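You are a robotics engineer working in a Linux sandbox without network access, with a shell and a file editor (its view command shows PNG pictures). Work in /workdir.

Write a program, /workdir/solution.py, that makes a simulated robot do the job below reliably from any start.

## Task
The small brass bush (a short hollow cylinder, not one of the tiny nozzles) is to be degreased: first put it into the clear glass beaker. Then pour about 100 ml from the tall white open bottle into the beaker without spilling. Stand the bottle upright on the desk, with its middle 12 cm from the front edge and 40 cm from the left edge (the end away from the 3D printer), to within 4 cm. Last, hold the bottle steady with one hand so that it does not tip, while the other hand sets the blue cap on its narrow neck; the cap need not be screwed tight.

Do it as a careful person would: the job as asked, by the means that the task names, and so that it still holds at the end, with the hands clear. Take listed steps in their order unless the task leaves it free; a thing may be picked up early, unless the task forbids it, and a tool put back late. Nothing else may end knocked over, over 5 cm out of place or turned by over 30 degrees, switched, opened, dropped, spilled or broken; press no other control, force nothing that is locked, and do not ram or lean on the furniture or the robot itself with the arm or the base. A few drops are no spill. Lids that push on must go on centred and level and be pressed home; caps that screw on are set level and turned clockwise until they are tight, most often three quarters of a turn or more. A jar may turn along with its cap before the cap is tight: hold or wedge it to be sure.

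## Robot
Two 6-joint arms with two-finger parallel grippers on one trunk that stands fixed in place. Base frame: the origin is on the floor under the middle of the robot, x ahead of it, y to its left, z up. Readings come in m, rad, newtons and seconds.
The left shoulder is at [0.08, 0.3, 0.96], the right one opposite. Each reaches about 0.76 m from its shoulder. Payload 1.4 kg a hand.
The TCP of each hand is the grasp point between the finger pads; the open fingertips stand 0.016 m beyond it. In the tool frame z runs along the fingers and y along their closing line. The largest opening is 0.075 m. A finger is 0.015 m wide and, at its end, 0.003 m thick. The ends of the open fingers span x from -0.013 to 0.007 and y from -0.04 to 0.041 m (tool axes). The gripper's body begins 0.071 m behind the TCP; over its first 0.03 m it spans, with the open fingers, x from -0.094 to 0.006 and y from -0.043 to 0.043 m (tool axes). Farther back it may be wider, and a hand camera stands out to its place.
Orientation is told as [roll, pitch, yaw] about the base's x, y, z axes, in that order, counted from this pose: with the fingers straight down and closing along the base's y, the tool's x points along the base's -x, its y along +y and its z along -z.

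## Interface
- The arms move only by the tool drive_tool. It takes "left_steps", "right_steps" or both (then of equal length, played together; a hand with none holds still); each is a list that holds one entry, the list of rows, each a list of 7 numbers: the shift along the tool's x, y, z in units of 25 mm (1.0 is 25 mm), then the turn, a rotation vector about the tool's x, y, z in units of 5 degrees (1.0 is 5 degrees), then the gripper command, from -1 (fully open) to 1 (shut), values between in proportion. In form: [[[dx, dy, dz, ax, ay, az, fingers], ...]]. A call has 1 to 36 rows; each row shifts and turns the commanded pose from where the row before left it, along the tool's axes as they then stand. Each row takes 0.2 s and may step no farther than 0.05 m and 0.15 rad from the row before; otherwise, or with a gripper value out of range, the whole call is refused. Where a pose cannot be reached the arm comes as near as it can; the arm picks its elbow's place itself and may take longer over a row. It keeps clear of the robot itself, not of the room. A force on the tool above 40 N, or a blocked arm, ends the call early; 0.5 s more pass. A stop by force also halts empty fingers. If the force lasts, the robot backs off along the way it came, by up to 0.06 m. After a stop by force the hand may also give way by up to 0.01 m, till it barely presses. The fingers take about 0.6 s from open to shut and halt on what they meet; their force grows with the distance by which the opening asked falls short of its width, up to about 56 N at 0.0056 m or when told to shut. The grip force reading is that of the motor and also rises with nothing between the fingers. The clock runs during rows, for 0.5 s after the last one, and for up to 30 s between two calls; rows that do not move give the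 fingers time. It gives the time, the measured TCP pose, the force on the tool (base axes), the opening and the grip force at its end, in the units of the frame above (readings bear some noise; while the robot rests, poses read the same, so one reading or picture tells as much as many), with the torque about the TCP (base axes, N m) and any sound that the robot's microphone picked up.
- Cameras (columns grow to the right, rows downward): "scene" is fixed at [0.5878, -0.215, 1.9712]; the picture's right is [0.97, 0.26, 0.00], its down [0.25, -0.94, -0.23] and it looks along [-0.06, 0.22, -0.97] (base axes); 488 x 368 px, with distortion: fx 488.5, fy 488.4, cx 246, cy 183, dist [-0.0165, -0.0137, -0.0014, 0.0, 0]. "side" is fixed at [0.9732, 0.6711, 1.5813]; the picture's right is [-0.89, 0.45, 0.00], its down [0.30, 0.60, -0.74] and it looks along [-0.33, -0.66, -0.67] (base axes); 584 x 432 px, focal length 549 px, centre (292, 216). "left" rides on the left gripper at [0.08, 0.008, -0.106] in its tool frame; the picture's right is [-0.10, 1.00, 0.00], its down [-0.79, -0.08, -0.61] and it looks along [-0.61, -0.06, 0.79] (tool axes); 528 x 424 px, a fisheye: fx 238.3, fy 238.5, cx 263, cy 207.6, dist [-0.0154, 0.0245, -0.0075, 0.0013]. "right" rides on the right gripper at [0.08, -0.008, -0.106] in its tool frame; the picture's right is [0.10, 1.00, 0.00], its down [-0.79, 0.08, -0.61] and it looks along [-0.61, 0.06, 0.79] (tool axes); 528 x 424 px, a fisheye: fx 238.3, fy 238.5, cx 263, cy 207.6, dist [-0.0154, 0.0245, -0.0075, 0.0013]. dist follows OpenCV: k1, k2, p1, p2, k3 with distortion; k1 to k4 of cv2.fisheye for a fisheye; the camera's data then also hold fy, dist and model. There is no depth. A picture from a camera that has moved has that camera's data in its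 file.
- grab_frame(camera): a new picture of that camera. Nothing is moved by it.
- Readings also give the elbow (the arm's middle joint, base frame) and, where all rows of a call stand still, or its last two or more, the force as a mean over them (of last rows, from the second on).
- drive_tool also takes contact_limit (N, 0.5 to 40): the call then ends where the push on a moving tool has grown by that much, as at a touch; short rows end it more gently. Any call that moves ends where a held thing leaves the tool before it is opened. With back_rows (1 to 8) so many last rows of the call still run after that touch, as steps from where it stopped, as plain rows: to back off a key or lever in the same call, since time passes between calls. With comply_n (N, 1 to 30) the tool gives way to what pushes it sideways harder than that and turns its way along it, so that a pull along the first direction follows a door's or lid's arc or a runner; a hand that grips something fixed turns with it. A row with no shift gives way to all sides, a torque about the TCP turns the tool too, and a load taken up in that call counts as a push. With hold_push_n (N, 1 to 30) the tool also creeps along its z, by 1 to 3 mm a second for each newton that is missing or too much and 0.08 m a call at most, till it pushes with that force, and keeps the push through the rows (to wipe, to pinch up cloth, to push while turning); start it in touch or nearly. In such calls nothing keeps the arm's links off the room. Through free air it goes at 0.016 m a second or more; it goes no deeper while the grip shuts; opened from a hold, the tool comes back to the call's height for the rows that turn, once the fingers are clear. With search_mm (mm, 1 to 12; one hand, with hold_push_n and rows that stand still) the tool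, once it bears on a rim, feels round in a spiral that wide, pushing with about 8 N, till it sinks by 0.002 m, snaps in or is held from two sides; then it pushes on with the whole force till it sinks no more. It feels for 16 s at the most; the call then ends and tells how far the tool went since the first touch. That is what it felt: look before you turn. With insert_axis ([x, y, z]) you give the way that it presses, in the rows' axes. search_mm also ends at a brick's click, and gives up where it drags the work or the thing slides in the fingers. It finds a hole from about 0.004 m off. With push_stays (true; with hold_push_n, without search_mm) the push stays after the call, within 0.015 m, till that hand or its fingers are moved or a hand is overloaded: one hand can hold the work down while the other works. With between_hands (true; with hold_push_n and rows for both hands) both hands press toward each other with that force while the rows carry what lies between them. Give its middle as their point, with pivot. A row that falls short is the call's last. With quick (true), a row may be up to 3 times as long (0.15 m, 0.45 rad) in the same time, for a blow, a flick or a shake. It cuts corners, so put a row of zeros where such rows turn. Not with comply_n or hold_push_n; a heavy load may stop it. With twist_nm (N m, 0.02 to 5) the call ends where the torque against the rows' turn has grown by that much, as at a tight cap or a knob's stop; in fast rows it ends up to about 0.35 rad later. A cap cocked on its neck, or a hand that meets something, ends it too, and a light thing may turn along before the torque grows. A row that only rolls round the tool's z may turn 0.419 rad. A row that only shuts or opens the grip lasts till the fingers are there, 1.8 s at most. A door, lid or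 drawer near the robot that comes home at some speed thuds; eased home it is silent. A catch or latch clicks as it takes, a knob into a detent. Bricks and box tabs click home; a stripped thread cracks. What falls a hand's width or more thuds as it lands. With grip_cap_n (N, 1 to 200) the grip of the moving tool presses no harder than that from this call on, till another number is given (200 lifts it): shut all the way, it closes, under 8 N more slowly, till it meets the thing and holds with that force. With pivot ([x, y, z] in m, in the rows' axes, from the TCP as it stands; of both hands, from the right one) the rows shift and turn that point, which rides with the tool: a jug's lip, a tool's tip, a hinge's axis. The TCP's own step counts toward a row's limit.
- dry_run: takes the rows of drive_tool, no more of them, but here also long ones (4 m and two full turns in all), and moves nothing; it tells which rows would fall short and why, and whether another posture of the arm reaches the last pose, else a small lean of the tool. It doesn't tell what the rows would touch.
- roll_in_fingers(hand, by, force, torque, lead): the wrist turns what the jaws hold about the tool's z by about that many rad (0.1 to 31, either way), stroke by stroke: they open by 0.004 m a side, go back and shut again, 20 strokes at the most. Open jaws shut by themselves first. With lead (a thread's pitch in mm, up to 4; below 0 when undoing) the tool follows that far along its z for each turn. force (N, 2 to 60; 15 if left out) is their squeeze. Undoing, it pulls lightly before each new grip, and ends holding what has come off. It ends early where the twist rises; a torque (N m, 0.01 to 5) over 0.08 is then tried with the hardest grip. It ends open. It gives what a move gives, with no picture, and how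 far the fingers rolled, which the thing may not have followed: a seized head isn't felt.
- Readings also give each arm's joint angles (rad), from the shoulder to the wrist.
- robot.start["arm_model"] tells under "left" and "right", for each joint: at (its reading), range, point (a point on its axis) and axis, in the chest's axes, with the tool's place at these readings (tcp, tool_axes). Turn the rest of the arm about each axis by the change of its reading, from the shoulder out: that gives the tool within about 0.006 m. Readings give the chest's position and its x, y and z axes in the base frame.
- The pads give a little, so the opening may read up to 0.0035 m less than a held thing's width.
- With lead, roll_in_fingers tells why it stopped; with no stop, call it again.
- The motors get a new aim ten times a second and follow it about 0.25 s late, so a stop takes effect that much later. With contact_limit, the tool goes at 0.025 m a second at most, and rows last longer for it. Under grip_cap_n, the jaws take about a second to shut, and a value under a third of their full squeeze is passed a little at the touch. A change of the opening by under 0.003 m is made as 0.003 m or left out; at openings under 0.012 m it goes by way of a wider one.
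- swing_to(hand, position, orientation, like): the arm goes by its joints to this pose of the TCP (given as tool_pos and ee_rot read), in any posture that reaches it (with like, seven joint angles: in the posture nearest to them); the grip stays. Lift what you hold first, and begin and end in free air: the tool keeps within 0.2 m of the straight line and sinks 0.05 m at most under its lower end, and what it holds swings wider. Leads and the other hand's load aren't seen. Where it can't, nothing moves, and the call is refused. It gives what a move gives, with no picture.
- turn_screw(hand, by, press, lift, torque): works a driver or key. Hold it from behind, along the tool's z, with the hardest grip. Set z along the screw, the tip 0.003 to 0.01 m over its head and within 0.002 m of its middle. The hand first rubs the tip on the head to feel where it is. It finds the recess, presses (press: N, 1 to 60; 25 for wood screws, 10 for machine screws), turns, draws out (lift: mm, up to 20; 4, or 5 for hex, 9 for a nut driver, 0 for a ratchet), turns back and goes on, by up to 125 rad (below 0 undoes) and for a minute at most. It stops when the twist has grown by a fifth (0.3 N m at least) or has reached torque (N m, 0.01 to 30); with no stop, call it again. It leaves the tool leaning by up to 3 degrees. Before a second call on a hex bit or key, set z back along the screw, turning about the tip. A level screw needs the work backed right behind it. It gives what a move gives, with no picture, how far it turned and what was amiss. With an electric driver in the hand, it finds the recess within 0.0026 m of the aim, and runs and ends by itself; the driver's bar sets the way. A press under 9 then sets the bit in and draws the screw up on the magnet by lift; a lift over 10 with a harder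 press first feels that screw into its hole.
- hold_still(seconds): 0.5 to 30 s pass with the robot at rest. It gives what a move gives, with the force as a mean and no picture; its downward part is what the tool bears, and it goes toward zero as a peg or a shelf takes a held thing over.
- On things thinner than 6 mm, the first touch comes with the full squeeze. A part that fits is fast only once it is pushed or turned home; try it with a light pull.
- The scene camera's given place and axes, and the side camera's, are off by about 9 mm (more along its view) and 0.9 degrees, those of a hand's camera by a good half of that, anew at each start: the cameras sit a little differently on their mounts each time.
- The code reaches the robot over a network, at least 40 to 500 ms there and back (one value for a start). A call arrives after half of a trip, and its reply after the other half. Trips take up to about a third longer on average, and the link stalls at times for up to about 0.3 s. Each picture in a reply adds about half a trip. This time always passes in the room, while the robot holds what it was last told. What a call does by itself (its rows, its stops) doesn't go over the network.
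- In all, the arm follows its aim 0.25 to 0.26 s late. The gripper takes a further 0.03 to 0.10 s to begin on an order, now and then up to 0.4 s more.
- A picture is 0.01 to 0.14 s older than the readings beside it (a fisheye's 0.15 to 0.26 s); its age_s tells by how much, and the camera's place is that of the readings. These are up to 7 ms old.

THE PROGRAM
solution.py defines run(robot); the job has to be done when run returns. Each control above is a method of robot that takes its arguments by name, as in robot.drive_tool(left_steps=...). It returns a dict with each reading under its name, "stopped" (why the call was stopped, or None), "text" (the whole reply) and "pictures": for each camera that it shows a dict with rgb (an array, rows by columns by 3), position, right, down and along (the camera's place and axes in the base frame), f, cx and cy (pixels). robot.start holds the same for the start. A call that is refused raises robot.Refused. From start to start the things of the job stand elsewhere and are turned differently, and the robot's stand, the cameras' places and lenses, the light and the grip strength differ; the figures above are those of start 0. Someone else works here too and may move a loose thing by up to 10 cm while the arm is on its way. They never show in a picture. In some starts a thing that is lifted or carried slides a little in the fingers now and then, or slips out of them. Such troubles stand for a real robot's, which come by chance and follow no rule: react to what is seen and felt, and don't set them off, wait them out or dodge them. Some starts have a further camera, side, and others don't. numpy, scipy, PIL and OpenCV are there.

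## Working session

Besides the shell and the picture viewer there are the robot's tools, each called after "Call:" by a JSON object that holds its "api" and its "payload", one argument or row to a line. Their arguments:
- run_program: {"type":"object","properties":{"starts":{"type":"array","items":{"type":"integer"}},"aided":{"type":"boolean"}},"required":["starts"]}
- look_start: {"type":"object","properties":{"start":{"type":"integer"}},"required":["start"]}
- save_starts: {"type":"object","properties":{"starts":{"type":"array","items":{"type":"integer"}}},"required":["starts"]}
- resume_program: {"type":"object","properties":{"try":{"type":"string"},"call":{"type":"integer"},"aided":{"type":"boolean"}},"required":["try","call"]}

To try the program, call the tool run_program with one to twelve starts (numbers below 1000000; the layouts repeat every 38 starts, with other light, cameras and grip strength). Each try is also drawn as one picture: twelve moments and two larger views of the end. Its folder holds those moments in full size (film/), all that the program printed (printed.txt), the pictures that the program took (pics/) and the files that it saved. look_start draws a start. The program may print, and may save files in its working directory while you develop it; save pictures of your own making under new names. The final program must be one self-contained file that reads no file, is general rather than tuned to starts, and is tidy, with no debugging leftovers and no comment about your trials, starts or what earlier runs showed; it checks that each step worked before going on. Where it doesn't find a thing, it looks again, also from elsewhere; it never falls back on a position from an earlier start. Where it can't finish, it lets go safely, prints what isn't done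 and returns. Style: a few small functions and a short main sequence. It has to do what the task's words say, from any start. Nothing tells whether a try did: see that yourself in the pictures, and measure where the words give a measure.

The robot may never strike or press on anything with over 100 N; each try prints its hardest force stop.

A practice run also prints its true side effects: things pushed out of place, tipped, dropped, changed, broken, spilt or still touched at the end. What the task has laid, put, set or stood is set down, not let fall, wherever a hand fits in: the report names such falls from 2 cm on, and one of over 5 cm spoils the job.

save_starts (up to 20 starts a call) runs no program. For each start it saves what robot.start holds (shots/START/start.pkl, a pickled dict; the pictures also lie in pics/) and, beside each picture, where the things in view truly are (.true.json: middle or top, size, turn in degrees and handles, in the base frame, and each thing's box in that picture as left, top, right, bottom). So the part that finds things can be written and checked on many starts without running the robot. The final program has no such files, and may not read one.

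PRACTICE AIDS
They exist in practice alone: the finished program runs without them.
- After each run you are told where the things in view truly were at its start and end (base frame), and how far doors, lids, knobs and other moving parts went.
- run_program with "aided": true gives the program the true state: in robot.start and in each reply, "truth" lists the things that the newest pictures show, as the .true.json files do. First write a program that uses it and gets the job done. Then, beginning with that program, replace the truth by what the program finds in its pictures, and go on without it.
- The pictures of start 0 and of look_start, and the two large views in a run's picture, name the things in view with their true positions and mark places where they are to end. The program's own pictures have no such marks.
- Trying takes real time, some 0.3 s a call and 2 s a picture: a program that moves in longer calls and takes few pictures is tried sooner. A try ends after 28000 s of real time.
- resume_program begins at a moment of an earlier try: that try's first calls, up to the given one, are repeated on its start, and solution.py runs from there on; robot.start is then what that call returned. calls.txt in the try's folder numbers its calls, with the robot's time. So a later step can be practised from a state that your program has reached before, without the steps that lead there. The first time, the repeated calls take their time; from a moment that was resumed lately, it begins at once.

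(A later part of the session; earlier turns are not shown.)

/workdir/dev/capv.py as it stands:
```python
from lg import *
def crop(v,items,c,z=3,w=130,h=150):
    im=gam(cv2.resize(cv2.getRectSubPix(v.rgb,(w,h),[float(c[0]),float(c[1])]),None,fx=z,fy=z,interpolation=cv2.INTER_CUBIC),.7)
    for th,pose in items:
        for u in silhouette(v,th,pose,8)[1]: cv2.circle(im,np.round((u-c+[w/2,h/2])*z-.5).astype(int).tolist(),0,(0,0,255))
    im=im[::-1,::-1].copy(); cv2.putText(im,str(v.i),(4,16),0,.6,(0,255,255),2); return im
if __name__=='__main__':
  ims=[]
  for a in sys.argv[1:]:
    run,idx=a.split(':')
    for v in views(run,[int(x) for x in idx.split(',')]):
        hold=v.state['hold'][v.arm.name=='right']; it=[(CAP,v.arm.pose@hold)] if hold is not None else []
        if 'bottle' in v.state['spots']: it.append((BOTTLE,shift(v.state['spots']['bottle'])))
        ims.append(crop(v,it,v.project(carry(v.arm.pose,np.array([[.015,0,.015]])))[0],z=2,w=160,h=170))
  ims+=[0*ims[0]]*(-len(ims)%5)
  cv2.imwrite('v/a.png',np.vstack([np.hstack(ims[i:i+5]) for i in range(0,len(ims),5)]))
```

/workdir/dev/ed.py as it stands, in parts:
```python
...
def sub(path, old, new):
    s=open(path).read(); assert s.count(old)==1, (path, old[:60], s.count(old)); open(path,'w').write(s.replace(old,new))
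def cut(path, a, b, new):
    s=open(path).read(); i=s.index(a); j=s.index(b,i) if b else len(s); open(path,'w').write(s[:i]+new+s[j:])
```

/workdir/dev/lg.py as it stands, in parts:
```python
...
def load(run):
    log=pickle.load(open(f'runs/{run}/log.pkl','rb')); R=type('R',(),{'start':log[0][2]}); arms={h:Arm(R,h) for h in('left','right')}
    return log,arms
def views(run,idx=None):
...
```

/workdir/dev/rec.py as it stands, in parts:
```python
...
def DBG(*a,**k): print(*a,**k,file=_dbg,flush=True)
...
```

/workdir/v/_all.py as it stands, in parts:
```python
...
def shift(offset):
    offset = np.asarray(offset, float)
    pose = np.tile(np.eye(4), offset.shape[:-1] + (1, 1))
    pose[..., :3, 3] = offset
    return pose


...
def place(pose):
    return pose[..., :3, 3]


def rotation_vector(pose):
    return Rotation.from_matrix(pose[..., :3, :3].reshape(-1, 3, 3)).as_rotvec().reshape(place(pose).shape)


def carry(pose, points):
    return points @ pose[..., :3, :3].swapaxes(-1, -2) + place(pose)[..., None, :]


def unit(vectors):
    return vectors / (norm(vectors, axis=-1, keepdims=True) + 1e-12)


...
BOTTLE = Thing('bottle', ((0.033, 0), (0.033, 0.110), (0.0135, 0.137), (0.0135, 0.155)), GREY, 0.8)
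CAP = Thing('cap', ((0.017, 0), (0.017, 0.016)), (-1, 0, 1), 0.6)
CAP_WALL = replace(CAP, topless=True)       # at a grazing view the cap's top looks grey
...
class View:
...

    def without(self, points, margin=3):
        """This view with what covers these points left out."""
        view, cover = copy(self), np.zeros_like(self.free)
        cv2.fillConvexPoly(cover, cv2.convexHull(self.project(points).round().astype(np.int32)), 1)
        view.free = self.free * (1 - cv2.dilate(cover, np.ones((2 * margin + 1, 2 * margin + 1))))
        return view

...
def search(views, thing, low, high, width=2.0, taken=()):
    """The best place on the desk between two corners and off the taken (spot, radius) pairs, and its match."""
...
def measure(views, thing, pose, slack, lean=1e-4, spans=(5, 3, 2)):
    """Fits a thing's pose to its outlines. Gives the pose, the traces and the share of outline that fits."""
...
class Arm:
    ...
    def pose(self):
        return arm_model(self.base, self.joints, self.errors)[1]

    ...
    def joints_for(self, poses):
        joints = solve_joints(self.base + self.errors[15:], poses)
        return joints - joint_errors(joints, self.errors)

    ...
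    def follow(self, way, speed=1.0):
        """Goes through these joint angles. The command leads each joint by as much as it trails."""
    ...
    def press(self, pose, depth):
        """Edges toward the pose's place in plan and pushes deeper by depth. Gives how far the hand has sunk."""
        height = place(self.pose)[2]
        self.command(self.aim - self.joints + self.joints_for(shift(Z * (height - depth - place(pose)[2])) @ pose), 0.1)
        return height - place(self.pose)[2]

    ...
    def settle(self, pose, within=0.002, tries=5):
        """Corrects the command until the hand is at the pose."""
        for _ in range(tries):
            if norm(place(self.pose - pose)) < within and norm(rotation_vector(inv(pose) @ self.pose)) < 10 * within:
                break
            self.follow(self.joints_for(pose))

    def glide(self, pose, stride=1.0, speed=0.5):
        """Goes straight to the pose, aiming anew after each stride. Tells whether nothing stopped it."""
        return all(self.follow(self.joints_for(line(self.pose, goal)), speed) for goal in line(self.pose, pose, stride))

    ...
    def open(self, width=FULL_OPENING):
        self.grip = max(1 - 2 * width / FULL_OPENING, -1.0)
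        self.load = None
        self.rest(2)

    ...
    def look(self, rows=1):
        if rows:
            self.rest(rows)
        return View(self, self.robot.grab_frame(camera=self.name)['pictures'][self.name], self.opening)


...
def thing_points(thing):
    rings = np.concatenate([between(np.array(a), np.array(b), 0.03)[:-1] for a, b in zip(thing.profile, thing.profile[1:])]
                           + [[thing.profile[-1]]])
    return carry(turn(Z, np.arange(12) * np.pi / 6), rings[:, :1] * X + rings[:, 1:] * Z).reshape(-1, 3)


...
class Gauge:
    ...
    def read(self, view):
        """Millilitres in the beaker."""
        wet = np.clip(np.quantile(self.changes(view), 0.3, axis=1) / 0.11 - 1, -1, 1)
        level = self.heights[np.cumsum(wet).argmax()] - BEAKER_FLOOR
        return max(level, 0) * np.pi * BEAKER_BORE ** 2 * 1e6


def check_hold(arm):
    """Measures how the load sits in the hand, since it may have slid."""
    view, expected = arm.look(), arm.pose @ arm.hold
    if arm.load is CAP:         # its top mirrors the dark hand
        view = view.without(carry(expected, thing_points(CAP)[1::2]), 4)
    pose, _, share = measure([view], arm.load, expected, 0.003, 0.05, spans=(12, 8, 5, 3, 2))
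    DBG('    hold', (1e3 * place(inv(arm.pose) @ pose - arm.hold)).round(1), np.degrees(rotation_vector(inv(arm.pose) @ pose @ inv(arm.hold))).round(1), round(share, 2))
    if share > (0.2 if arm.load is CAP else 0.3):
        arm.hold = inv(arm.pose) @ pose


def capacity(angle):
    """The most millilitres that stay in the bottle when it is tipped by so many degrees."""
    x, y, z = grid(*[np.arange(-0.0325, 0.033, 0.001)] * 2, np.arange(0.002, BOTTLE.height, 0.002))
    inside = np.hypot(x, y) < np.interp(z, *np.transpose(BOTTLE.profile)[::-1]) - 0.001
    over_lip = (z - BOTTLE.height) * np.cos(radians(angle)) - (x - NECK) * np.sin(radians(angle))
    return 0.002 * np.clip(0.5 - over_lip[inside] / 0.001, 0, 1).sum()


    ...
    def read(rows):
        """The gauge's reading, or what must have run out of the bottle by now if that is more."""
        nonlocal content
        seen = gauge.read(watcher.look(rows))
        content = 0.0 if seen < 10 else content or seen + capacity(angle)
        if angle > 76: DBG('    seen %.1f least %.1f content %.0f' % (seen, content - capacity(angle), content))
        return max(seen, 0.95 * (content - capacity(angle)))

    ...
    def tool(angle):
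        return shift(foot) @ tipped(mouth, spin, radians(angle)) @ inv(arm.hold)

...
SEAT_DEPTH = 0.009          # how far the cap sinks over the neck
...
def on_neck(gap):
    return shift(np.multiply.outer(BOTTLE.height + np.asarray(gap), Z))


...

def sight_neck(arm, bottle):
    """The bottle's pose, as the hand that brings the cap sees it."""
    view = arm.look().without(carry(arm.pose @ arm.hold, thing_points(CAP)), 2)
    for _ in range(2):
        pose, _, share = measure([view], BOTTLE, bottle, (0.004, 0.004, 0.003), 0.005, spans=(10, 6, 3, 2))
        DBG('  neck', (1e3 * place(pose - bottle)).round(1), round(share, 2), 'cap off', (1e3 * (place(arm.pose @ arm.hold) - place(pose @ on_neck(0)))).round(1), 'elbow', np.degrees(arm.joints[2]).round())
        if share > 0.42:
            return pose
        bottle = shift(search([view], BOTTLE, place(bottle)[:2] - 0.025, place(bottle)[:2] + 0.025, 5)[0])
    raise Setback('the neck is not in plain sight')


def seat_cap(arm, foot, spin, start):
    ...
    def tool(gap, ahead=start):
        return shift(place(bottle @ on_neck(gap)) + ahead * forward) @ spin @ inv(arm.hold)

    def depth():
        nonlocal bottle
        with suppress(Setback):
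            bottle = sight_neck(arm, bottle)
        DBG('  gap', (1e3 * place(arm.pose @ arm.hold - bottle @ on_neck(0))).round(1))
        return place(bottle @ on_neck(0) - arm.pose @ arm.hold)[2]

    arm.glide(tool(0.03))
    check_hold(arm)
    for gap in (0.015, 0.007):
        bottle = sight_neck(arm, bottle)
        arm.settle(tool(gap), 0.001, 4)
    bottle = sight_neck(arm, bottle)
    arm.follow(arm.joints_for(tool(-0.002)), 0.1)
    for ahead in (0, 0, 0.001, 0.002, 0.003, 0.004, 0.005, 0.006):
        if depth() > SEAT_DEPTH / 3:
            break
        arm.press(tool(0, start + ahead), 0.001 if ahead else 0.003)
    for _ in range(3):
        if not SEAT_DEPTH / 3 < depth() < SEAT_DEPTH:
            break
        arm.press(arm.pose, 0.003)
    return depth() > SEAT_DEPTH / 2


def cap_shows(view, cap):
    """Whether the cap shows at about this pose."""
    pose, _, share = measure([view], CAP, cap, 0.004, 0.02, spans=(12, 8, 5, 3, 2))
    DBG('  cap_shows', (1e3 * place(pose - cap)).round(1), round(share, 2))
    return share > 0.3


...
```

```bash
cd /workdir && cat > dev/t41.py <<'EOF'
# sweep pictures: cap and neck fitted in the same picture vs truth
from capv import *
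import re
np.set_printoptions(formatter={'float':lambda x:'%4.1f'%x},linewidth=220)
def cases():
    if os.path.exists('v/sweep.pkl') and not os.environ.get('NEW'): return pickle.load(open('v/sweep.pkl','rb'))
    W=[]
    for d in sorted(glob.glob('runs/02[1-9]*')):
        run=d[5:]
        if not os.path.exists(d+'/dbg.txt'): continue
        txt=open(d+'/dbg.txt').read().split('\n'); idx=[]; pic=None; new=None
        for i,l in enumerate(txt):
            if l.strip().startswith('pic') and 'cap-neck' in txt[i-1]: pic=(int(l.split()[1]),txt[i-1])
            if l.strip().startswith('gap') and pic: idx.append((pic[0],(pic[1],l)))
        idx=dict(idx[:26])
        if not idx: continue
        for v in views(run,list(idx)):
            l,g=idx[v.i]; tilt=float(re.search(r'tilt (\S+)',l)[1]); gap=np.array([float(x) for x in re.search(r'cap-neck \[(.*?)\]',l)[1].split()])
            old=np.array([float(x) for x in re.search(r'\[(.*?)\]',g)[1].split()])
            hold=v.state['hold'][v.arm.name=='right']; v.arm.robot=v.other.robot=None; v.last=None
            vv=v.without(carry(v.arm.pose@hold,thing_points(CAP)),2)
            guess=shift(place(v.arm.pose@hold)-old/1e3-Z*BOTTLE.height)
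            neck=measure([vv],BOTTLE,guess,(.004,.004,.003),.005,spans=(10,6,3,2))[0]
            u=copy(v); u.free=np.ones_like(v.free)
            p,_,sh=measure([u],CAP_WALL,v.arm.pose@hold,.004,.2,spans=(12,8,5,3,2))
            W.append((run,v.i,unit(place(neck-v.camera)*[1,1,0]),gap,tilt,old,1e3*(place(p)-place(neck@on_neck(0))),np.degrees(np.arccos(p[2,2])),sh))
    pickle.dump(W,open('v/sweep.pkl','wb')); return W
if __name__=='__main__':
    W=cases(); print(len(W))
    for k,(run,i,f,gap,tilt,old,new,t,sh) in enumerate(W):
        R=np.array([f,np.cross(Z,f),Z]); last=k+1==len(W) or W[k+1][0]!=run or W[k+1][1]>i+1
        if last or (os.environ.get('V') and run.endswith(os.environ['V'])): print(run[:3],run[9:],i,'true',R@gap,tilt,'old',R@old,'new',R@new,round(t),round(sh,2))
EOF
V=139 python3 dev/t41.py
```

```text
213
021 118 55 true [ 0.1  1.0 -9.5] 1.0 old [ 0.8  0.7 -8.4] new [ 2.6 -0.3 -8.9] 2 0.62
021 118 57 true [-0.9  1.1 -9.5] 1.0 old [-0.3  1.2 -10.1] new [ 3.1 -0.5 -9.1] 2 0.59
021 122 64 true [-1.0 -0.1 -9.5] 1.0 old [-0.3  0.2 -9.5] new [ 3.2 -0.2 -9.2] 2 0.67
021 122 66 true [-1.0 -0.1 -9.5] 1.0 old [ 0.2  0.1 -9.6] new [ 3.3 -0.1 -9.4] 1 0.6
021 126 62 true [-1.0 -0.1 -9.5] 1.0 old [ 0.3  0.7 -9.2] new [ 1.2  0.4 -9.4] 2 0.55
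021 126 64 true [-1.0  0.9 -9.5] 1.0 old [-1.7  1.3 -9.9] new [ 0.6  0.5 -9.7] 2 0.63
021 131 66 true [-0.7  1.3 -9.5] 1.0 old [ 0.6  0.3 -9.9] new [ 3.1  0.4 -9.0] 2 0.52
021 131 68 true [-0.7  1.3 -9.5] 1.0 old [ 1.4  0.4 -9.8] new [ 3.1  0.5 -9.0] 2 0.55
021 132 58 true [-0.1  1.0 -9.5] 1.0 old [ 2.0  0.9 -10.8] new [ 3.4 -0.2 -9.6] 2 0.64
021 132 60 true [-0.1  1.0 -9.5] 1.0 old [ 2.2  0.2 -10.5] new [ 4.0 -0.3 -9.5] 2 0.64
021 133 57 true [-1.2  0.7 -6.5] 1.0 old [ 1.7  0.1 -7.8] new [-1.1 -0.1 -6.6] 4 0.49
021 133 59 true [ 0.0  0.0 -9.5] 0.0 old [ 3.9 -0.5 -9.5] new [ 0.0 -0.0 -9.1] 2 0.49
021 134 58 true [-0.9  1.1 -9.5] 1.0 old [ 1.7  2.4 -8.6] new [ 1.6  0.6 -9.5] 3 0.54
021 134 60 true [-0.9  1.1 -9.5] 1.0 old [ 2.4  1.8 -9.4] new [ 2.6  0.5 -9.0] 1 0.59
021 135 62 true [-0.1  2.0 -0.5] 2.0 old [ 5.4  0.6 -0.4] new [ 2.6  2.4  0.8] 2 0.64
021 135 64 true [-0.1  2.0 -0.5] 2.0 old [ 3.8  2.8  0.2] new [ 2.8  2.2  0.7] 2 0.65
021 135 77 true [-6.2  3.7  1.5] 3.0 old [-1.1  0.7 -1.8] new [-3.5  3.2  0.9] 2 0.61
021 135 79 true [-6.2  3.7  1.5] 3.0 old [-2.7  3.4 -0.1] new [-3.7  3.2  0.7] 2 0.59
021 135 89 true [-5.2  3.8  0.5] 2.0 old [-0.8  1.8  0.8] new [-3.1  3.3  1.3] 2 0.64
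021 137 55 true [ 0.0  0.0 -9.5] 0.0 old [ 0.4  0.6 -9.9] new [ 4.4  0.5 -8.8] 2 0.57
021 137 57 true [ 0.0  0.0 -9.5] 0.0 old [ 0.9 -0.3 -9.1] new [ 4.5  0.5 -9.0] 2 0.59
022 138 58 true [-2.0  1.1 -9.5] 2.0 old [ 1.0  2.0 -9.4] new [ 2.9  0.1 -9.5] 2 0.66
022 139 54 true [-5.9 -1.0  5.5] 15.0 old [-0.3 -1.4  2.7] new [-2.2 -0.7  6.7] 13 0.68
022 139 55 true [-6.3  0.9  5.5] 15.0 old [-0.6  0.3  3.0] new [-1.8  1.0  6.6] 13 0.66
022 139 56 true [-6.3  0.9  5.5] 15.0 old [-0.4  0.2  3.1] new [-3.0  0.8  6.8] 13 0.7
022 139 57 true [-6.1 -0.1  9.5] 15.0 old [ 0.3 -0.5  6.3] new [-4.1 -0.2 10.5] 14 0.68
022 139 58 true [-4.3  1.2  9.5] 15.0 old [ 2.3  0.8  6.1] new [-3.7  0.6 10.0] 13 0.66
022 139 59 true [-3.0 -0.5  9.5] 15.0 old [ 3.8 -0.9  6.0] new [-0.5 -0.8 10.1] 14 0.69
022 139 60 true [-1.8 -1.3  7.5] 14.0 old [ 4.8 -1.3  4.9] new [ 1.7 -1.2  8.7] 12 0.73
022 139 61 true [-1.0 -0.2  4.5] 14.0 old [ 4.8 -0.6  1.4] new [ 3.0  0.1  5.5] 13 0.65
022 139 62 true [-1.0 -0.2  3.5] 14.0 old [ 4.9  0.2  0.7] new [ 2.5  0.5  4.8] 14 0.72
022 139 63 true [-1.0 -0.2  3.5] 14.0 old [ 5.2  0.4  0.6] new [ 1.8  0.5  5.1] 15 0.73
022 139 68 true [-10.2  0.2  3.5] 12.0 old [-4.9 -0.7  1.0] new [-5.4 -0.2  3.9] 10 0.64
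022 139 69 true [-11.4  0.9 -2.5] 12.0 old [-5.8  1.1 -4.8] new [-6.3  1.8 -2.4] 8 0.69
022 139 70 true [-11.4  0.9 -2.5] 12.0 old [-5.7  1.0 -4.7] new [-6.6  1.6 -2.2] 8 0.65
022 139 71 true [-11.4  0.9 -2.5] 12.0 old [-5.7  0.9 -4.7] new [-7.7  1.4 -1.8] 9 0.72
022 139 72 true [-10.4  1.2 -2.5] 12.0 old [-4.9  0.7 -4.6] new [-6.8  1.2 -1.7] 9 0.65
022 139 73 true [-10.2  0.2 -2.5] 13.0 old [-4.4  0.3 -4.7] new [-6.9  0.4 -0.9] 12 0.64
022 139 89 true [-4.3  1.2  2.5] 169.0 old [ 0.2  0.9 -1.1] new [-1.9  1.1  2.6] 9 0.38
022 139 90 true [-4.3  1.2  2.5] 169.0 old [ 0.1  0.7 -1.2] new [ 2.6  1.8  2.7] 13 0.6
022 139 91 true [-4.1  0.3  2.5] 168.0 old [ 0.3  0.1 -1.0] new [-3.7 -0.0  3.5] 12 0.53
022 139 92 true [-4.1  0.3  2.5] 168.0 old [ 0.5 -0.4 -1.3] new [-2.2 -0.1  2.8] 9 0.39
022 139 93 true [-4.1  0.3  2.5] 169.0 old [ 0.3 -0.2 -1.3] new [-2.6 -0.3  3.6] 13 0.52
022 139 94 true [-4.1  0.3  2.5] 168.0 old [ 0.7 -0.6 -1.4] new [-4.6 -0.6  3.3] 11 0.55
022 139 95 true [-3.9 -0.7  2.5] 168.0 old [ 1.1 -1.3 -0.6] new [-0.9 -0.9  3.5] 12 0.5
022 139 96 true [-1.8 -1.3  1.5] 169.0 old [ 2.5 -2.0 -1.2] new [-0.6 -1.8  2.9] 8 0.52
022 139 97 true [-0.6 -2.1  2.5] 169.0 old [ 4.6 -2.3 -0.5] new [ 1.3 -2.0  3.8] 10 0.56
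022 139 98 true [ 0.3 -2.0  2.5] 169.0 old [ 5.3 -2.1 -0.6] new [ 0.2 -1.8  4.0] 10 0.51
022 141 58 true [-1.0 -0.1 -8.5] 7.0 old [ 2.8 -1.2 -10.9] new [ 5.8 -1.6 -8.6] 4 0.72
022 142 56 true [ 1.0  0.1 -9.5] 1.0 old [ 0.3  0.0 -7.8] new [ 0.6 -0.3 -8.3] 1 0.61
022 143 54 true [-1.0 -0.3 -9.5] 0.0 old [ 1.7 -0.4 -9.7] new [ 3.3 -0.6 -9.6] 0 0.75
022 145 61 true [ 4.1 -0.2  1.5] 1.0 old [ 5.9 -0.3  2.8] new [ 5.0 -1.0  2.3] 1 0.62
022 145 75 true [-3.5 -1.0 -0.5] 2.0 old [ 0.0  0.1 -0.1] new [-1.0 -1.5  0.5] 2 0.63
022 145 85 true [-4.1  0.2 -0.5] 4.0 old [-0.7  1.8 -1.3] new [-0.4  0.1 -0.6] 2 0.57
022 146 57 true [-0.1 -1.0 -9.5] 0.0 old [ 3.1  0.6 -9.3] new [ 2.7 -0.2 -8.6] 2 0.71
022 147 62 true [ 3.6 -3.4  1.5] 2.0 old [ 6.2 -4.5  0.8] new [ 5.2 -4.3  1.2] 2 0.7
022 147 78 true [ 0.1  1.0 -9.5] 1.0 old [ 3.1  1.1 -9.4] new [ 1.2  0.3 -8.7] 2 0.69
022 148 56 true [ 0.2 -1.0 -9.5] 1.0 old [ 1.5 -0.5 -9.9] new [ 2.8 -0.8 -9.5] 0 0.67
022 150 65 true [-1.0  0.2 -9.5] 1.0 old [ 2.1  0.2 -10.8] new [-1.7 -0.1 -8.5] 1 0.44
022 151 65 true [ 5.6 -3.1 -0.5] 0.0 old [ 6.7 -0.5 -0.2] new [ 8.0 -2.9 -0.3] 3 0.57
022 151 81 true [-1.0 -0.2 -9.5] 0.0 old [ 1.1  1.3 -9.5] new [-0.2 -0.0 -9.3] 2 0.54
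022 157 58 true [-3.1 -0.5 -7.5] 13.0 old [ 1.3  0.6 -10.7] new [ 2.8 -0.1 -5.9] 15 0.67
```

```bash
cd /workdir && python3 - <<'EOF'
import sys; sys.path.insert(0,'dev')
from ed import *
cut(B,'def check_hold(arm):','def capacity(angle):','''def sight_load(arm, view):
    """The pose of what the hand holds, which may have slid."""
    expected, spans = arm.pose @ arm.hold, (12, 8, 5, 3, 2)
    if arm.load is CAP:
        pose, _, share = measure([view.whole()], CAP_WALL, expected, 0.004, 0.2, spans)
    else:
        pose, _, share = measure([view], arm.load, expected, 0.003, 0.05, spans)
    DBG('    hold', (1e3 * place(inv(arm.pose) @ pose - arm.hold)).round(1), np.degrees(rotation_vector(inv(arm.pose) @ pose @ inv(arm.hold))).round(1), round(share, 2))
    return pose if share > 0.3 else expected


def check_hold(arm):
    view = arm.look()
    arm.hold = inv(arm.pose) @ sight_load(arm, view)


''')
sub(V,'''    def without(self, points, margin=3):''','''    def whole(self):
        """This view with nothing left out, for an outline that runs along the fingers."""
        view = copy(self)
        view.free = np.ones_like(self.free)
        return view

    def without(self, points, margin=3):''')
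cut(C,'def sight_neck(arm, bottle):','    for _ in range(2):\n        pose, _, share','''def sight_neck(arm, view, bottle):
    """The bottle's pose, as the hand that brings the cap sees it."""
    view = view.without(carry(arm.pose @ arm.hold, thing_points(CAP)), 2)
''')
cut(C,'    def depth():','def cap_shows(','''    def depth():
        nonlocal bottle
        view = arm.look()
        with suppress(Setback):
            bottle = sight_neck(arm, view, bottle)
        gap = place(sight_load(arm, view) - bottle @ on_neck(0))
        DBG('  gap', (1e3 * gap).round(1))
        return -gap[2] if norm(gap[:2]) < 0.009 else 0.0

    arm.glide(tool(0.03))
    check_hold(arm)
    for gap in (0.015, 0.007):
        bottle = sight_neck(arm, arm.look(), bottle)
        arm.settle(tool(gap), 0.001, 4)
    bottle = sight_neck(arm, arm.look(), bottle)
    arm.follow(arm.joints_for(tool(-0.002)), 0.1)
    for ahead in (0, 0, 0.001, 0.002, 0.003, 0.004, 0.005, 0.006):
        if depth() > SEAT_DEPTH / 3:
            break
        arm.press(tool(0, start + ahead), 0.001 if ahead else 0.003)
    for _ in range(3):
        if not SEAT_DEPTH / 3 < depth() < 0.9 * SEAT_DEPTH:
            break
        arm.press(arm.pose, 0.003)
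    return depth() > 0.55 * SEAT_DEPTH


''')
EOF
cat dev/ed.py; sed -n '/^def sight_neck/,/^def cap_shows/p' dev/src/60_cap*; grep -n "check_hold" dev/src/*
```

```text
G,V,A,P,S,T,B,C,M=['/workdir/dev/src/'+f for f in ('10_geom.py','20_see.py','25_arm.py','28_plan.py','30_scene.py','40_steps.py','50_bottle.py','60_cap.py','70_main.py')]
def sub(path, old, new):
    s=open(path).read(); assert s.count(old)==1, (path, old[:60], s.count(old)); open(path,'w').write(s.replace(old,new))
def cut(path, a, b, new):
    s=open(path).read(); i=s.index(a); j=s.index(b,i) if b else len(s); open(path,'w').write(s[:i]+new+s[j:])
def sight_neck(arm, view, bottle):
    """The bottle's pose, as the hand that brings the cap sees it."""
    view = view.without(carry(arm.pose @ arm.hold, thing_points(CAP)), 2)
    for _ in range(2):
        pose, _, share = measure([view], BOTTLE, bottle, (0.004, 0.004, 0.003), 0.005, spans=(10, 6, 3, 2))
        DBG('  neck', (1e3 * place(pose - bottle)).round(1), round(share, 2), 'cap off', (1e3 * (place(arm.pose @ arm.hold) - place(pose @ on_neck(0)))).round(1), 'elbow', np.degrees(arm.joints[2]).round())
        if share > 0.42:
            return pose
        bottle = shift(search([view], BOTTLE, place(bottle)[:2] - 0.025, place(bottle)[:2] + 0.025, 5)[0])
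    raise Setback('the neck is not in plain sight')


def seat_cap(arm, foot, spin, start):
    """Lays the cap on the neck, start ahead of its middle, and slides it along the line of sight. Tells whether it sank."""
    bottle = shift(foot)
    forward = unit(place(bottle - arm.pose @ arm.mount) * [1, 1, 0])
    DBG('  forward', forward.round(2))

    def tool(gap, ahead=start):
        return shift(place(bottle @ on_neck(gap)) + ahead * forward) @ spin @ inv(arm.hold)

    def depth():
        nonlocal bottle
        view = arm.look()
        with suppress(Setback):
            bottle = sight_neck(arm, view, bottle)
        gap = place(sight_load(arm, view) - bottle @ on_neck(0))
        DBG('  gap', (1e3 * gap).round(1))
        return -gap[2] if norm(gap[:2]) < 0.009 else 0.0

    arm.glide(tool(0.03))
    check_hold(arm)
    for gap in (0.015, 0.007):
        bottle = sight_neck(arm, arm.look(), bottle)
        arm.settle(tool(gap), 0.001, 4)
    bottle = sight_neck(arm, arm.look(), bottle)
    arm.follow(arm.joints_for(tool(-0.002)), 0.1)
    for ahead in (0, 0, 0.001, 0.002, 0.003, 0.004, 0.005, 0.006):
        if depth() > SEAT_DEPTH / 3:
            break
        arm.press(tool(0, start + ahead), 0.001 if ahead else 0.003)
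    for _ in range(3):
        if not SEAT_DEPTH / 3 < depth() < 0.9 * SEAT_DEPTH:
            break
        arm.press(arm.pose, 0.003)
    return depth() > 0.55 * SEAT_DEPTH


def cap_shows(view, cap):
dev/src/50_bottle.py:136:def check_hold(arm):
dev/src/50_bottle.py:184:    check_hold(arm)
dev/src/50_bottle.py:196:    check_hold(arm)
dev/src/50_bottle.py:242:    check_hold(arm)
dev/src/60_cap.py:86:    check_hold(arm)
```

```bash
cd /workdir && cat dev/src/40_steps* dev/src/30_scene*
```

```text
# ---------------------------------------------------------------- picking up

PAD = np.array([-0.003, 0.0, 0.009])       # where the fingertips bear on a small thing


def pinches(arm, thing, spot, opening, tilts, rolls):
    """What speaks against each way to just above a fingertip grasp of a small thing; and the ways, from its foot."""
    yaw, tilt, roll, back, short = grid(radians(np.arange(-80, 81, 10)), radians(tilts), radians(rolls),
                                        (0, 0.03, 0.055), (0, 0.003, 0.007))
    beyond = 0.005 * (roll != 0) + 0.003 * (arm.misses % 3) - short     # rolled fingers squeeze out what they barely reach
    edge = shift(FINGERTIP[0] * X)
    grasps = (turn(Z, yaw + arm.azimuth(spot)) @ shift(np.outer(beyond, X)) @ pointing(0, tilt) @ shift(-PAD)
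              @ edge @ turn(Z, roll) @ inv(edge))
    shut, wide = (carry(grasps, FINGERTIP + np.outer([half, -half - 0.003], Y))[..., 2].min(-1)
                  for half in (thing.radius - 0.0015, opening / 2 + 0.0015))
    floor = np.minimum(wide, place(grasps @ arm.mount)[:, 2] - CAMERA_RADIUS)
    overlap = thing.height - 2 * thing.radius * np.tan(np.arcsin(abs(grasps[:, 2, 1]))) - 0.3 * (shut - wide) - (wide - floor)
    away = 0.055 * Z + back[:, None] * unit(arm.base - spot)
    ways = shift(away[:, None] * [[1], [0.35], [0]] + (0.003 - floor)[:, None, None] * Z) @ grasps[:, None]
    faults = (np.exp(1 - overlap / 0.003) + 0.2 * roll ** 2 + 15000 * short ** 2 + 0.01 * (abs(yaw) + abs(tilt - 0.5)) + 0.2 * back
              + 0.5 * risk(arm.room(shift(spot) @ ways[:, 1])))
    keep = faults < 2
    return faults[keep], ways[keep]


def close_in(scene, arm, thing, way):
    """Takes the hand along a way that is given from the thing's foot, by sight. Gives that foot."""
    scene.travel(arm, shift(scene.spots[thing]) @ way[0])
    scene.watch(arm, thing)
    foot = scene.spots[thing]
    arm.settle(shift(foot) @ way[0])
    for pose in way[1:]:
        foot = scene.glance(arm, thing, foot)
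        if foot is None or not arm.glide(shift(foot) @ pose, 0.015):
            arm.glide(shift(scene.spots[thing]) @ way[0])
            raise Setback(f'the {thing.name} is not reached')
        arm.settle(shift(foot) @ pose, 0.0015, 4)
        DBG('  at', (1e3 * (place(arm.pose) - place(shift(foot) @ pose))).round(1))
    return foot


def pick_up(scene, thing, plan, force):
    """Grasps and lifts the thing as plan(scene) says, unless it is held already. Gives the arm that holds it."""
    if scene.holder(thing):
        return scene.holder(thing)
    arm, opening, way = plan(scene)
    arm.open(opening)
    foot = close_in(scene, arm, thing, way)
    if thing is not BOTTLE:
        arm.land(shift(foot) @ way[-1])
    DBG('  landed', (1e3 * (place(arm.pose) - place(shift(foot) @ way[-1]))).round(1))
    arm.squeeze(force)
    arm.load, arm.hold = thing, inv(arm.pose) @ shift(foot)
    DBG('  grasped', arm.opening)
    with suppress(Slip):
        if arm.holds:
            arm.glide(shift(0.04 * Z) @ arm.pose if thing is BOTTLE else shift(foot) @ way[0])
            del scene.spots[thing]
            arm.misses = 0
            return arm
    scene.spots[thing], arm.misses = on_desk(foot), arm.misses + 1
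    arm.open(opening)
    arm.glide(shift(foot) @ way[0])
    raise Setback(f'the {thing.name} does not stay in the fingers')


# ---------------------------------------------------------------- the bush

def plan_bush(scene):
    """The arm, the opening and the way to grasp the bush. A rolled hand reaches farther."""
    spot, options = scene.spots[BUSH], []
    for arm in scene.free_arms():
        later = min(plan_drop(scene, arm)[0], 3)
        for opening, tilts, rolls in ((0.04, (0, 15, 30, 40, 45, 48, 50, 52, 54, 56, 58), (0,)),
                                      (0.03, np.arange(52, 72, 2), (-40, -30, -20, 20, 30, 40))):
            faults, ways = pinches(arm, BUSH, spot, opening, tilts, rolls)
            faults += risk(scene.space(arm, [BUSH]).margins(shift(spot) @ ways, Hand(opening)))
            options.append(best_of(faults + later, ways) + (arm, opening))
            if (faults < 0.2).any():
                break
    fault, way, arm, opening = choose(options, 'the bush is out of reach')
    DBG('  plan_bush', round(fault, 2), arm.name, opening, 'yaw,tilt,roll', np.degrees(Rotation.from_matrix(way[-1][:3, :3]).as_euler('ZYZ') * [1, -1, 1] + [0, np.pi, 0]).round(), 'z', place(way[-1])[2].round(4), 'elbow', np.degrees(arm.joints_for(shift(spot) @ way)[:, 2]).round())
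    return arm, opening, way


def plan_drop(scene, arm):
    """What speaks against the way that takes the bush deepest into the beaker; and that way, from the beaker's foot."""
    spot = scene.spots[BEAKER]
    held = PAD if arm.load is None else place(arm.hold @ shift(Z * BUSH.height / 2))
    yaw, tilt, ahead = grid(radians(np.arange(-60, 61, 15)), radians(np.arange(0, 95, 5)), np.arange(-0.016, 0.017, 0.004))
    steep = np.minimum(tilt, radians(40))           # from a flat hand the beaker would be seen before the light wall
    poses, lookouts = (turn(Z, yaw + arm.azimuth(spot)) @ shift(np.outer(ahead - 0.36 * (np.sin(tilt) - np.sin(t)), X))
                       @ pointing(0, t) @ shift(-held) for t in (tilt, steep))
    fingers = hand_points(0.026, 0.005)
    points = carry(poses, fingers[fingers[:, 2] > -0.035])
    depth = np.where(norm(points[..., :2], axis=-1) > BEAKER.radius - 0.006, points[..., 2], 1).min(-1) - 0.003
    ways = shift(BEAKER.height * Z) @ np.stack([shift(0.04 * Z) @ lookouts, shift(0.03 * Z) @ poses,
                                                shift(np.outer(-depth, Z)) @ poses], 1)
    faults = (risk(scene.space(arm, [BEAKER]).margins(shift(spot) @ ways, Hand(0.026))) + risk(0.02 - abs(ahead)) / 2
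              - 20 * depth + 0.01 * abs(yaw))
    i = faults.argmin(); DBG('  plan_drop', faults[i].round(2), np.degrees([yaw[i], tilt[i]]), ahead[i].round(3), 'depth', depth[i].round(3))
    return best_of(faults, ways)


def bush_inside(view, foot):
    """Whether a patch of brass shows on the floor of the beaker."""
    x, y = grid(*[np.linspace(-1, 1, 60) * BEAKER.radius] * 2)
    pixels = view.project(foot + np.c_[x, y, np.full(len(x), 0.012)][np.hypot(x, y) < BEAKER.radius - 0.004])
    shade = sample(view.logs, pixels) @ BUSH.tint
    brass = (shade > np.median(shade) + BUSH.contrast / 2) * sample(view.free, pixels)
    DBG('  bush_inside', brass.mean().round(3))
    return brass.mean() > 0.02


def drop_bush(scene):
    if BUSH in scene.spots and norm(scene.spots[BUSH] - scene.spots[BEAKER]) < BEAKER.radius:
        del scene.spots[BUSH]
    else:
        arm = pick_up(scene, BUSH, plan_bush, 20)
        fault, way = plan_drop(scene, arm)
        if fault == np.inf:
            set_down(scene, arm, scene.corner + DESK_MIDDLE, 0.12)
            raise Setback('the beaker is out of reach of the hand that holds the bush')
        foot = close_in(scene, arm, BEAKER, way[:2])
        lookout, above, inside = shift(foot) @ way
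        arm.glide(inside, 0.015)
        DBG('  inside', (1e3 * place(arm.pose - inside)).round(1))
        arm.open(0.026)
        arm.glide(above, 0.015)
        arm.glide(lookout)
        if not bush_inside(arm.look(), foot):
            raise Setback('the bush is not seen in the beaker')
    scene.loose.remove(BUSH)


# ---------------------------------------------------------------- the desk

WORK_AREA = np.array([[0.15, -0.36], [0.9, 0.36]])
DESK_MIDDLE = np.array([0.17, -0.3, 0.0])           # from the desk's front left corner


def on_desk(point):
    return np.array([point[0], point[1], DESK_HEIGHT])


def edge_contrast(views, axis, level, span, outward):
    """How clearly, in the best view, the dark desk ends along each line at which coordinate axis has a level."""
    points = np.zeros((len(level), 40, 3)) + DESK_HEIGHT * Z
    points[..., axis], points[..., 1 - axis] = level[:, None], np.linspace(*span, 40)
    best = 0
    for view in views:
        inner, outer = (view.project(points + side * outward * np.eye(3)[axis]) for side in (-0.006, 0.006))
        above = (level - place(view.camera)[axis]) * outward > 0
        weight = sample(view.free, inner) * sample(view.free, outer) * above[:, None]
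        shade = view.logs.mean(-1)
        best = np.maximum(best, weight * np.clip(2 * (sample(shade, outer) - sample(shade, inner)), 0, 1))
    return best


def find_corner(views):
    """The desk's front left corner; or None."""
    fronts = np.arange(0.05, 0.6, 0.002)
    depthwise = (edge_contrast(views, 0, fronts, (-0.15, 0.2), -1).mean(-1)
                 + edge_contrast(views, 0, fronts + DESK_DEPTH, (-0.05, 0.2), 1).mean(-1))
    front = fronts[depthwise > 0.9 * depthwise.max()].mean()
    lefts = np.arange(0.1, 0.55, 0.002)
    unbroken = np.quantile(edge_contrast(views, 1, lefts, (front + 0.05, front + DESK_DEPTH - 0.05), 1), 0.3, axis=-1) > 0.4
    if depthwise.max() < 0.6 or not unbroken.any():
        return None
    return np.array([front, lefts[unbroken & (lefts < lefts[unbroken][0] + 0.02)].mean(), DESK_HEIGHT])


class Scene:
    """Where the things stand, and the views that tell so."""

    def __init__(self, arms):
        self.arms, self.views, self.sightings = arms, [], []
        self.spots, self.corner, self.setbacks = {}, None, 0
        self.loose = [BOTTLE, CAP, BUSH, BEAKER]        # the things that are either on the desk or in a hand

    def refit(self, scales=(1,)):
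        calibrate(self.arms, self.views, self.sightings, scales)

    def sight(self, view, thing, spot, slack=0.004):
        """Enters the thing's outline in this view as evidence, if it shows well at that spot."""
        pose, (seen,), share = measure([view], thing, shift(spot), slack)
        if share > 0.4:
            self.sightings.append((view, spot, seen))
        return place(pose) if share > 0.4 else None

    def first_fit(self):
        """Calibrates from scratch by the two things that a single picture shows for sure."""
        self.sightings = []
        self.refit((8, 4, 2, 1))
        for thing in (CAP, BOTTLE):
            finds = []
            for view in self.views:
                foot, score = search([view], thing, *WORK_AREA, width=3.5)
                pose, (seen,), share = measure([view], thing, shift(foot), 0.02, spans=(8, 5, 3, 2))
                if score > 0.5 and share > 0.5:
                    finds.append((view, place(pose), seen))
            if finds:
                spot = on_desk(np.median([foot for _, foot, _ in finds], axis=0))
                self.sightings += [(view, spot, seen) for view, foot, seen in finds if norm(foot - spot) < 0.07]
        self.refit((4, 2, 1))

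    def study(self):
        """Finds the desk and the things in all views so far. Tells whether none is missing."""
        self.first_fit()
        self.corner = find_corner(self.views)
        if self.corner is None:
            return False
        self.spots, self.sightings = {}, []
        for thing in self.loose:
            spot, score = search(self.views, thing, *self.desk_area(), taken=self.taken(thing))
            DBG(thing.name, round(score, 2), end=' ')
            if score > 0.35:
                self.spots[thing] = spot
                for view in self.views:
                    self.sight(view, thing, spot)
        self.refit()
        return len(self.spots) == len(self.loose)

    def desk_area(self):
        return self.corner[:2] + [0, -0.66], self.corner[:2] + [DESK_DEPTH, 0]

    def taken(self, but):
        """Where the other things leave no room for this one. The bush has room in the beaker."""
        return [(spot, thing.radius) for thing, spot in self.spots.items()
                if thing is not but and {but, thing} != {BUSH, BEAKER}]

    def space(self, arm, skip=(), more=(), other=None):
        """What the arm must keep clear of. other may give the other arm's joints and hand as they will be."""
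        if self.corner is None:
            blocks = [box((0.15, -1, 0), (1, 1, 0.9))]
        else:
            blocks = [*FURNISHINGS + np.r_[self.corner, np.zeros(4)]]
        for thing, spot in self.spots.items():
            if thing not in skip:
                blocks += [post(*spot[:2], radius, height, spot[2]) for radius, height in thing.profile[1::2]]
        partner = self.partner(arm)
        return Space(arm, [TRUNK, *blocks, *more], arm_balls(partner, *other or (partner.joints, partner.hand)), self.setbacks)

    def partner(self, arm):
        return self.arms[1 - self.arms.index(arm)]

    def holder(self, thing):
        return next((arm for arm in self.arms if arm.load is thing), None)

    def free_arms(self):
        return [arm for arm in self.arms if arm.load is None]

    def travel(self, arm, pose, speed=1.0):
        """Takes the hand to the pose by a clear way."""
        for _ in range(3):
            route = self.space(arm).route(pose, arm.hand)
            if route is None:
                break
            if all(arm.follow(joints, speed) for joints in route if abs(joints - arm.joints).max() > 0.03):
                return arm.settle(pose, 0.004, 3)
        raise Setback(f'the {arm.name} arm finds no clear way')

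    def park(self, arm):
        arm.rise()
        self.travel(arm, posture(arm, *PARKED))

    def find(self, view, thing, foot, lead=None):
        """The thing's foot near the given one, and its trace; or None.

        With lead, a place farther off is taken instead if its match is better by that much.
        """
        if thing is BEAKER and BOTTLE in self.spots:
            view = view.without(self.spots[BOTTLE] + thing_points(BOTTLE))
        eye = on_desk(place(view.camera))
        width = np.clip(0.9 / norm(foot - place(view.camera)), 2, 6)
        near, score = search([view], thing, foot[:2] - 0.012, foot[:2] + 0.012, width)
        places = [(near, score)]
        if lead and score + lead < 1 and sample(view.free, view.project(foot + thing_points(thing))).mean() > 0.3:
            other, rival = search([view], thing, foot[:2] - 0.13, foot[:2] + 0.13, width, [*self.taken(thing), (eye, 0.04)])
            if rival > score + 0.1: DBG('    find', thing.name, round(score, 2), round(rival, 2), (other - foot).round(3))
            if rival > max(score + lead, 0.55):
                places.insert(0, (other, rival))
        for start, score in places:
            pose, (seen,), share = measure([view], thing, shift(start), 0.005, spans=(8, 5, 3, 2))
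            self.last = round(score, 2), round(share, 2); DBG(end='')
            enough = np.interp(score, (0.8, 0.9), (0.42 if lead else 0.25, 0.05))      # a toppled thing has another outline
            if share > enough and max(score, share - 0.25) > (0.35 if norm(place(pose) - foot) < 0.015 else 0.55):
                return place(pose), seen
        return None

    def watch(self, arm, target):
        """Takes a picture and learns from it. Makes sure that the target is where it was."""
        view, expected = arm.look(), self.spots[target].copy()
        for thing, spot in list(self.spots.items()):
            found = self.find(view, thing, spot, 0.2 if thing is target else 0.45)
            if thing is target: DBG('    watch', thing.name, *self.last, found and (1e3 * (found[0] - spot)).round(1))
            if found:
                if norm(found[0] - spot) > (0.02 if thing is target else 0.03):
                    DBG('  MOVED', thing.name, (found[0] - spot).round(3))
                    self.spots[thing] = on_desk(found[0])
                self.sightings.append((view, self.spots[thing], found[1]))
            elif thing is target:
                del self.spots[thing]
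        self.views.append(view)
        self.refit()
        if target not in self.spots or norm(self.spots[target] - expected) > 0.015:
            raise Setback(f'the {target.name} is not where it was')

    def glance(self, arm, thing, foot):
        """The foot of a thing close by, as seen from where the hand is now; None if it is not there."""
        view = arm.look()
        found = self.find(view, thing, foot)
        DBG('    glance', thing.name, *self.last, found and (1e3 * (found[0] - foot)).round(1), 'elbow', np.degrees(arm.joints[2]).round())
        if not found:
            return None
        change, sight = found[0] - foot, unit(foot - place(view.camera))
        change -= 0.7 * (change @ sight) * sight        # a picture tells the bearing better than the range
        return foot + change if norm(change) < 0.012 else None

    def seek(self, thing):
        """Looks all over the desk for a thing that is not where it was."""
        for lookouts in LOOKOUTS:
            for arm in self.arms:
                if arm.load is BOTTLE:
                    continue
                if arm.load is None:
                    arm.open()
                views = []
                for lookout in lookouts:
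                    with suppress(Setback):
                        self.travel(arm, posture(arm, *lookout))
                        views.append(arm.look())
                self.park(arm)
                spot, score = search(views, thing, *self.desk_area(), taken=self.taken(thing)) if views else (None, 0)
                DBG('  seek', thing.name, arm.name, score, spot)
                if score > 0.56:
                    self.spots[thing] = spot
                    return
        raise Trouble(f'the {thing.name} is not found')


# ---------------------------------------------------------------- survey

# Poses of the left hand, mirrored for the right one: x, y, z, and yaw and tilt in degrees.
PARKED = (0.27, 0.33, 1.03, 0, 12)
LOOKOUTS = (((0.28, 0.17, 1.0, -18, 10), (0.42, 0.02, 1.0, -12, 20), (0.52, 0.12, 1.0, -62, 30)),
            ((0.4, 0.2, 1.0, -35, 20), (0.54, 0.1, 0.99, -5, 38), (0.42, -0.03, 0.98, -35, 30)))


def posture(arm, x, y, z, yaw, tilt):
    return shift([x, y * arm.side, z]) @ pointing(radians(yaw) * arm.side, radians(tilt))


def sight_fingertips(scene, arm):
    """Holds the fingers up against the wall, open and shut, to learn how the camera sits."""
    for across in (0.08, 0.02, 0.14):
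        arm.follow(arm.joints_for(posture(arm, 0.48, across * arm.side, 0.99, -5, 50)))
        for width in (0, FULL_OPENING):
            arm.open(width)
            view = arm.look()
            arm.tips += fingertips(view)
        scene.views.append(view)
        if len(arm.tips) >= 3:
            break


def survey(scene):
    """Looks over the desk with both hands, from more places if need be, until all things are found."""
    for arm in scene.arms:
        arm.glide(posture(arm, *PARKED), speed=1.0)
    for lookouts in LOOKOUTS:
        for arm in scene.arms:
            for lookout in lookouts:
                arm.follow(arm.joints_for(posture(arm, *lookout)))
                scene.views.append(arm.look())
            if not arm.tips:
                sight_fingertips(scene, arm)
            arm.follow(arm.joints_for(posture(arm, *PARKED)))
        if scene.study():
            return
    raise Trouble('not all things are found')
```

```bash
cd /workdir && python3 - <<'EOF'
import sys; sys.path.insert(0,'dev')
from ed import *
sub(C,"        return -gap[2] if norm(gap[:2]) < 0.009 else 0.0\n","        return -gap[2]\n")
EOF
cat dev/mk.sh; sh dev/mk.sh; (python3 dev/mock.py 25 | tail -5) & (python3 dev/mock.py 5 slide:cap:3 | tail -5); wait; grep -c . runs/mock_start5/dbg.txt; grep "hold\|gap" runs/mock_start5/dbg.txt | tail -12
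```

```text
#!/bin/sh
cd /workdir; cat dev/src/*.py ${1:+dev/$1.py} dev/rec.py > solution.py; python3 -m py_compile solution.py
  grip cap [-4.351 3.632 10.57]
  EVENT ['slide', 'cap', '3'] call 146
  grip bottle [0.002837 0.6895 100.6]
The job is done.
mock 5 calls 237 pics 80 cpu 92 | bush in True ml 98 goal off 4 seated True held [None, None]
Setback: the cap does not sink over the neck.
  grip bottle [0.5135 -1.363 102.3]
Setback: the cap does not sink over the neck.
Stopped: the cap does not sink over the neck. Not done: set the cap on the bottle.
mock 25 calls 986 pics 412 cpu 365 | bush in True ml 93 goal off 26 seated False held [None, None]
270
    hold [0.2 -0.1 -0.5] [0.1 -0.4 -0.2] 0.73
  gap [-0.4 6.2 0.3]
    hold [0.2 -0.1 -0.5] [0.1 -0.3 -0.1] 0.73
  gap [-2.8 8.2 -5.3]
    hold [0.2 -0.1 -0.5] [0.1 -0.4 -0.2] 0.73
  gap [-2.8 8.1 -5.3]
    hold [0.1 -0 -0.4] [0.1 -0.4 -0.1] 0.73
  gap [-2.7 8 -7.7]
    hold [0.2 -0.1 -0.5] [0.1 -0.4 -0.1] 0.73
  gap [-2.8 8.1 -8.8]
    hold [0.1 -0 -0.4] [0.1 -0.4 -0.1] 0.73
  gap [-2.7 7.9 -8.8]
```

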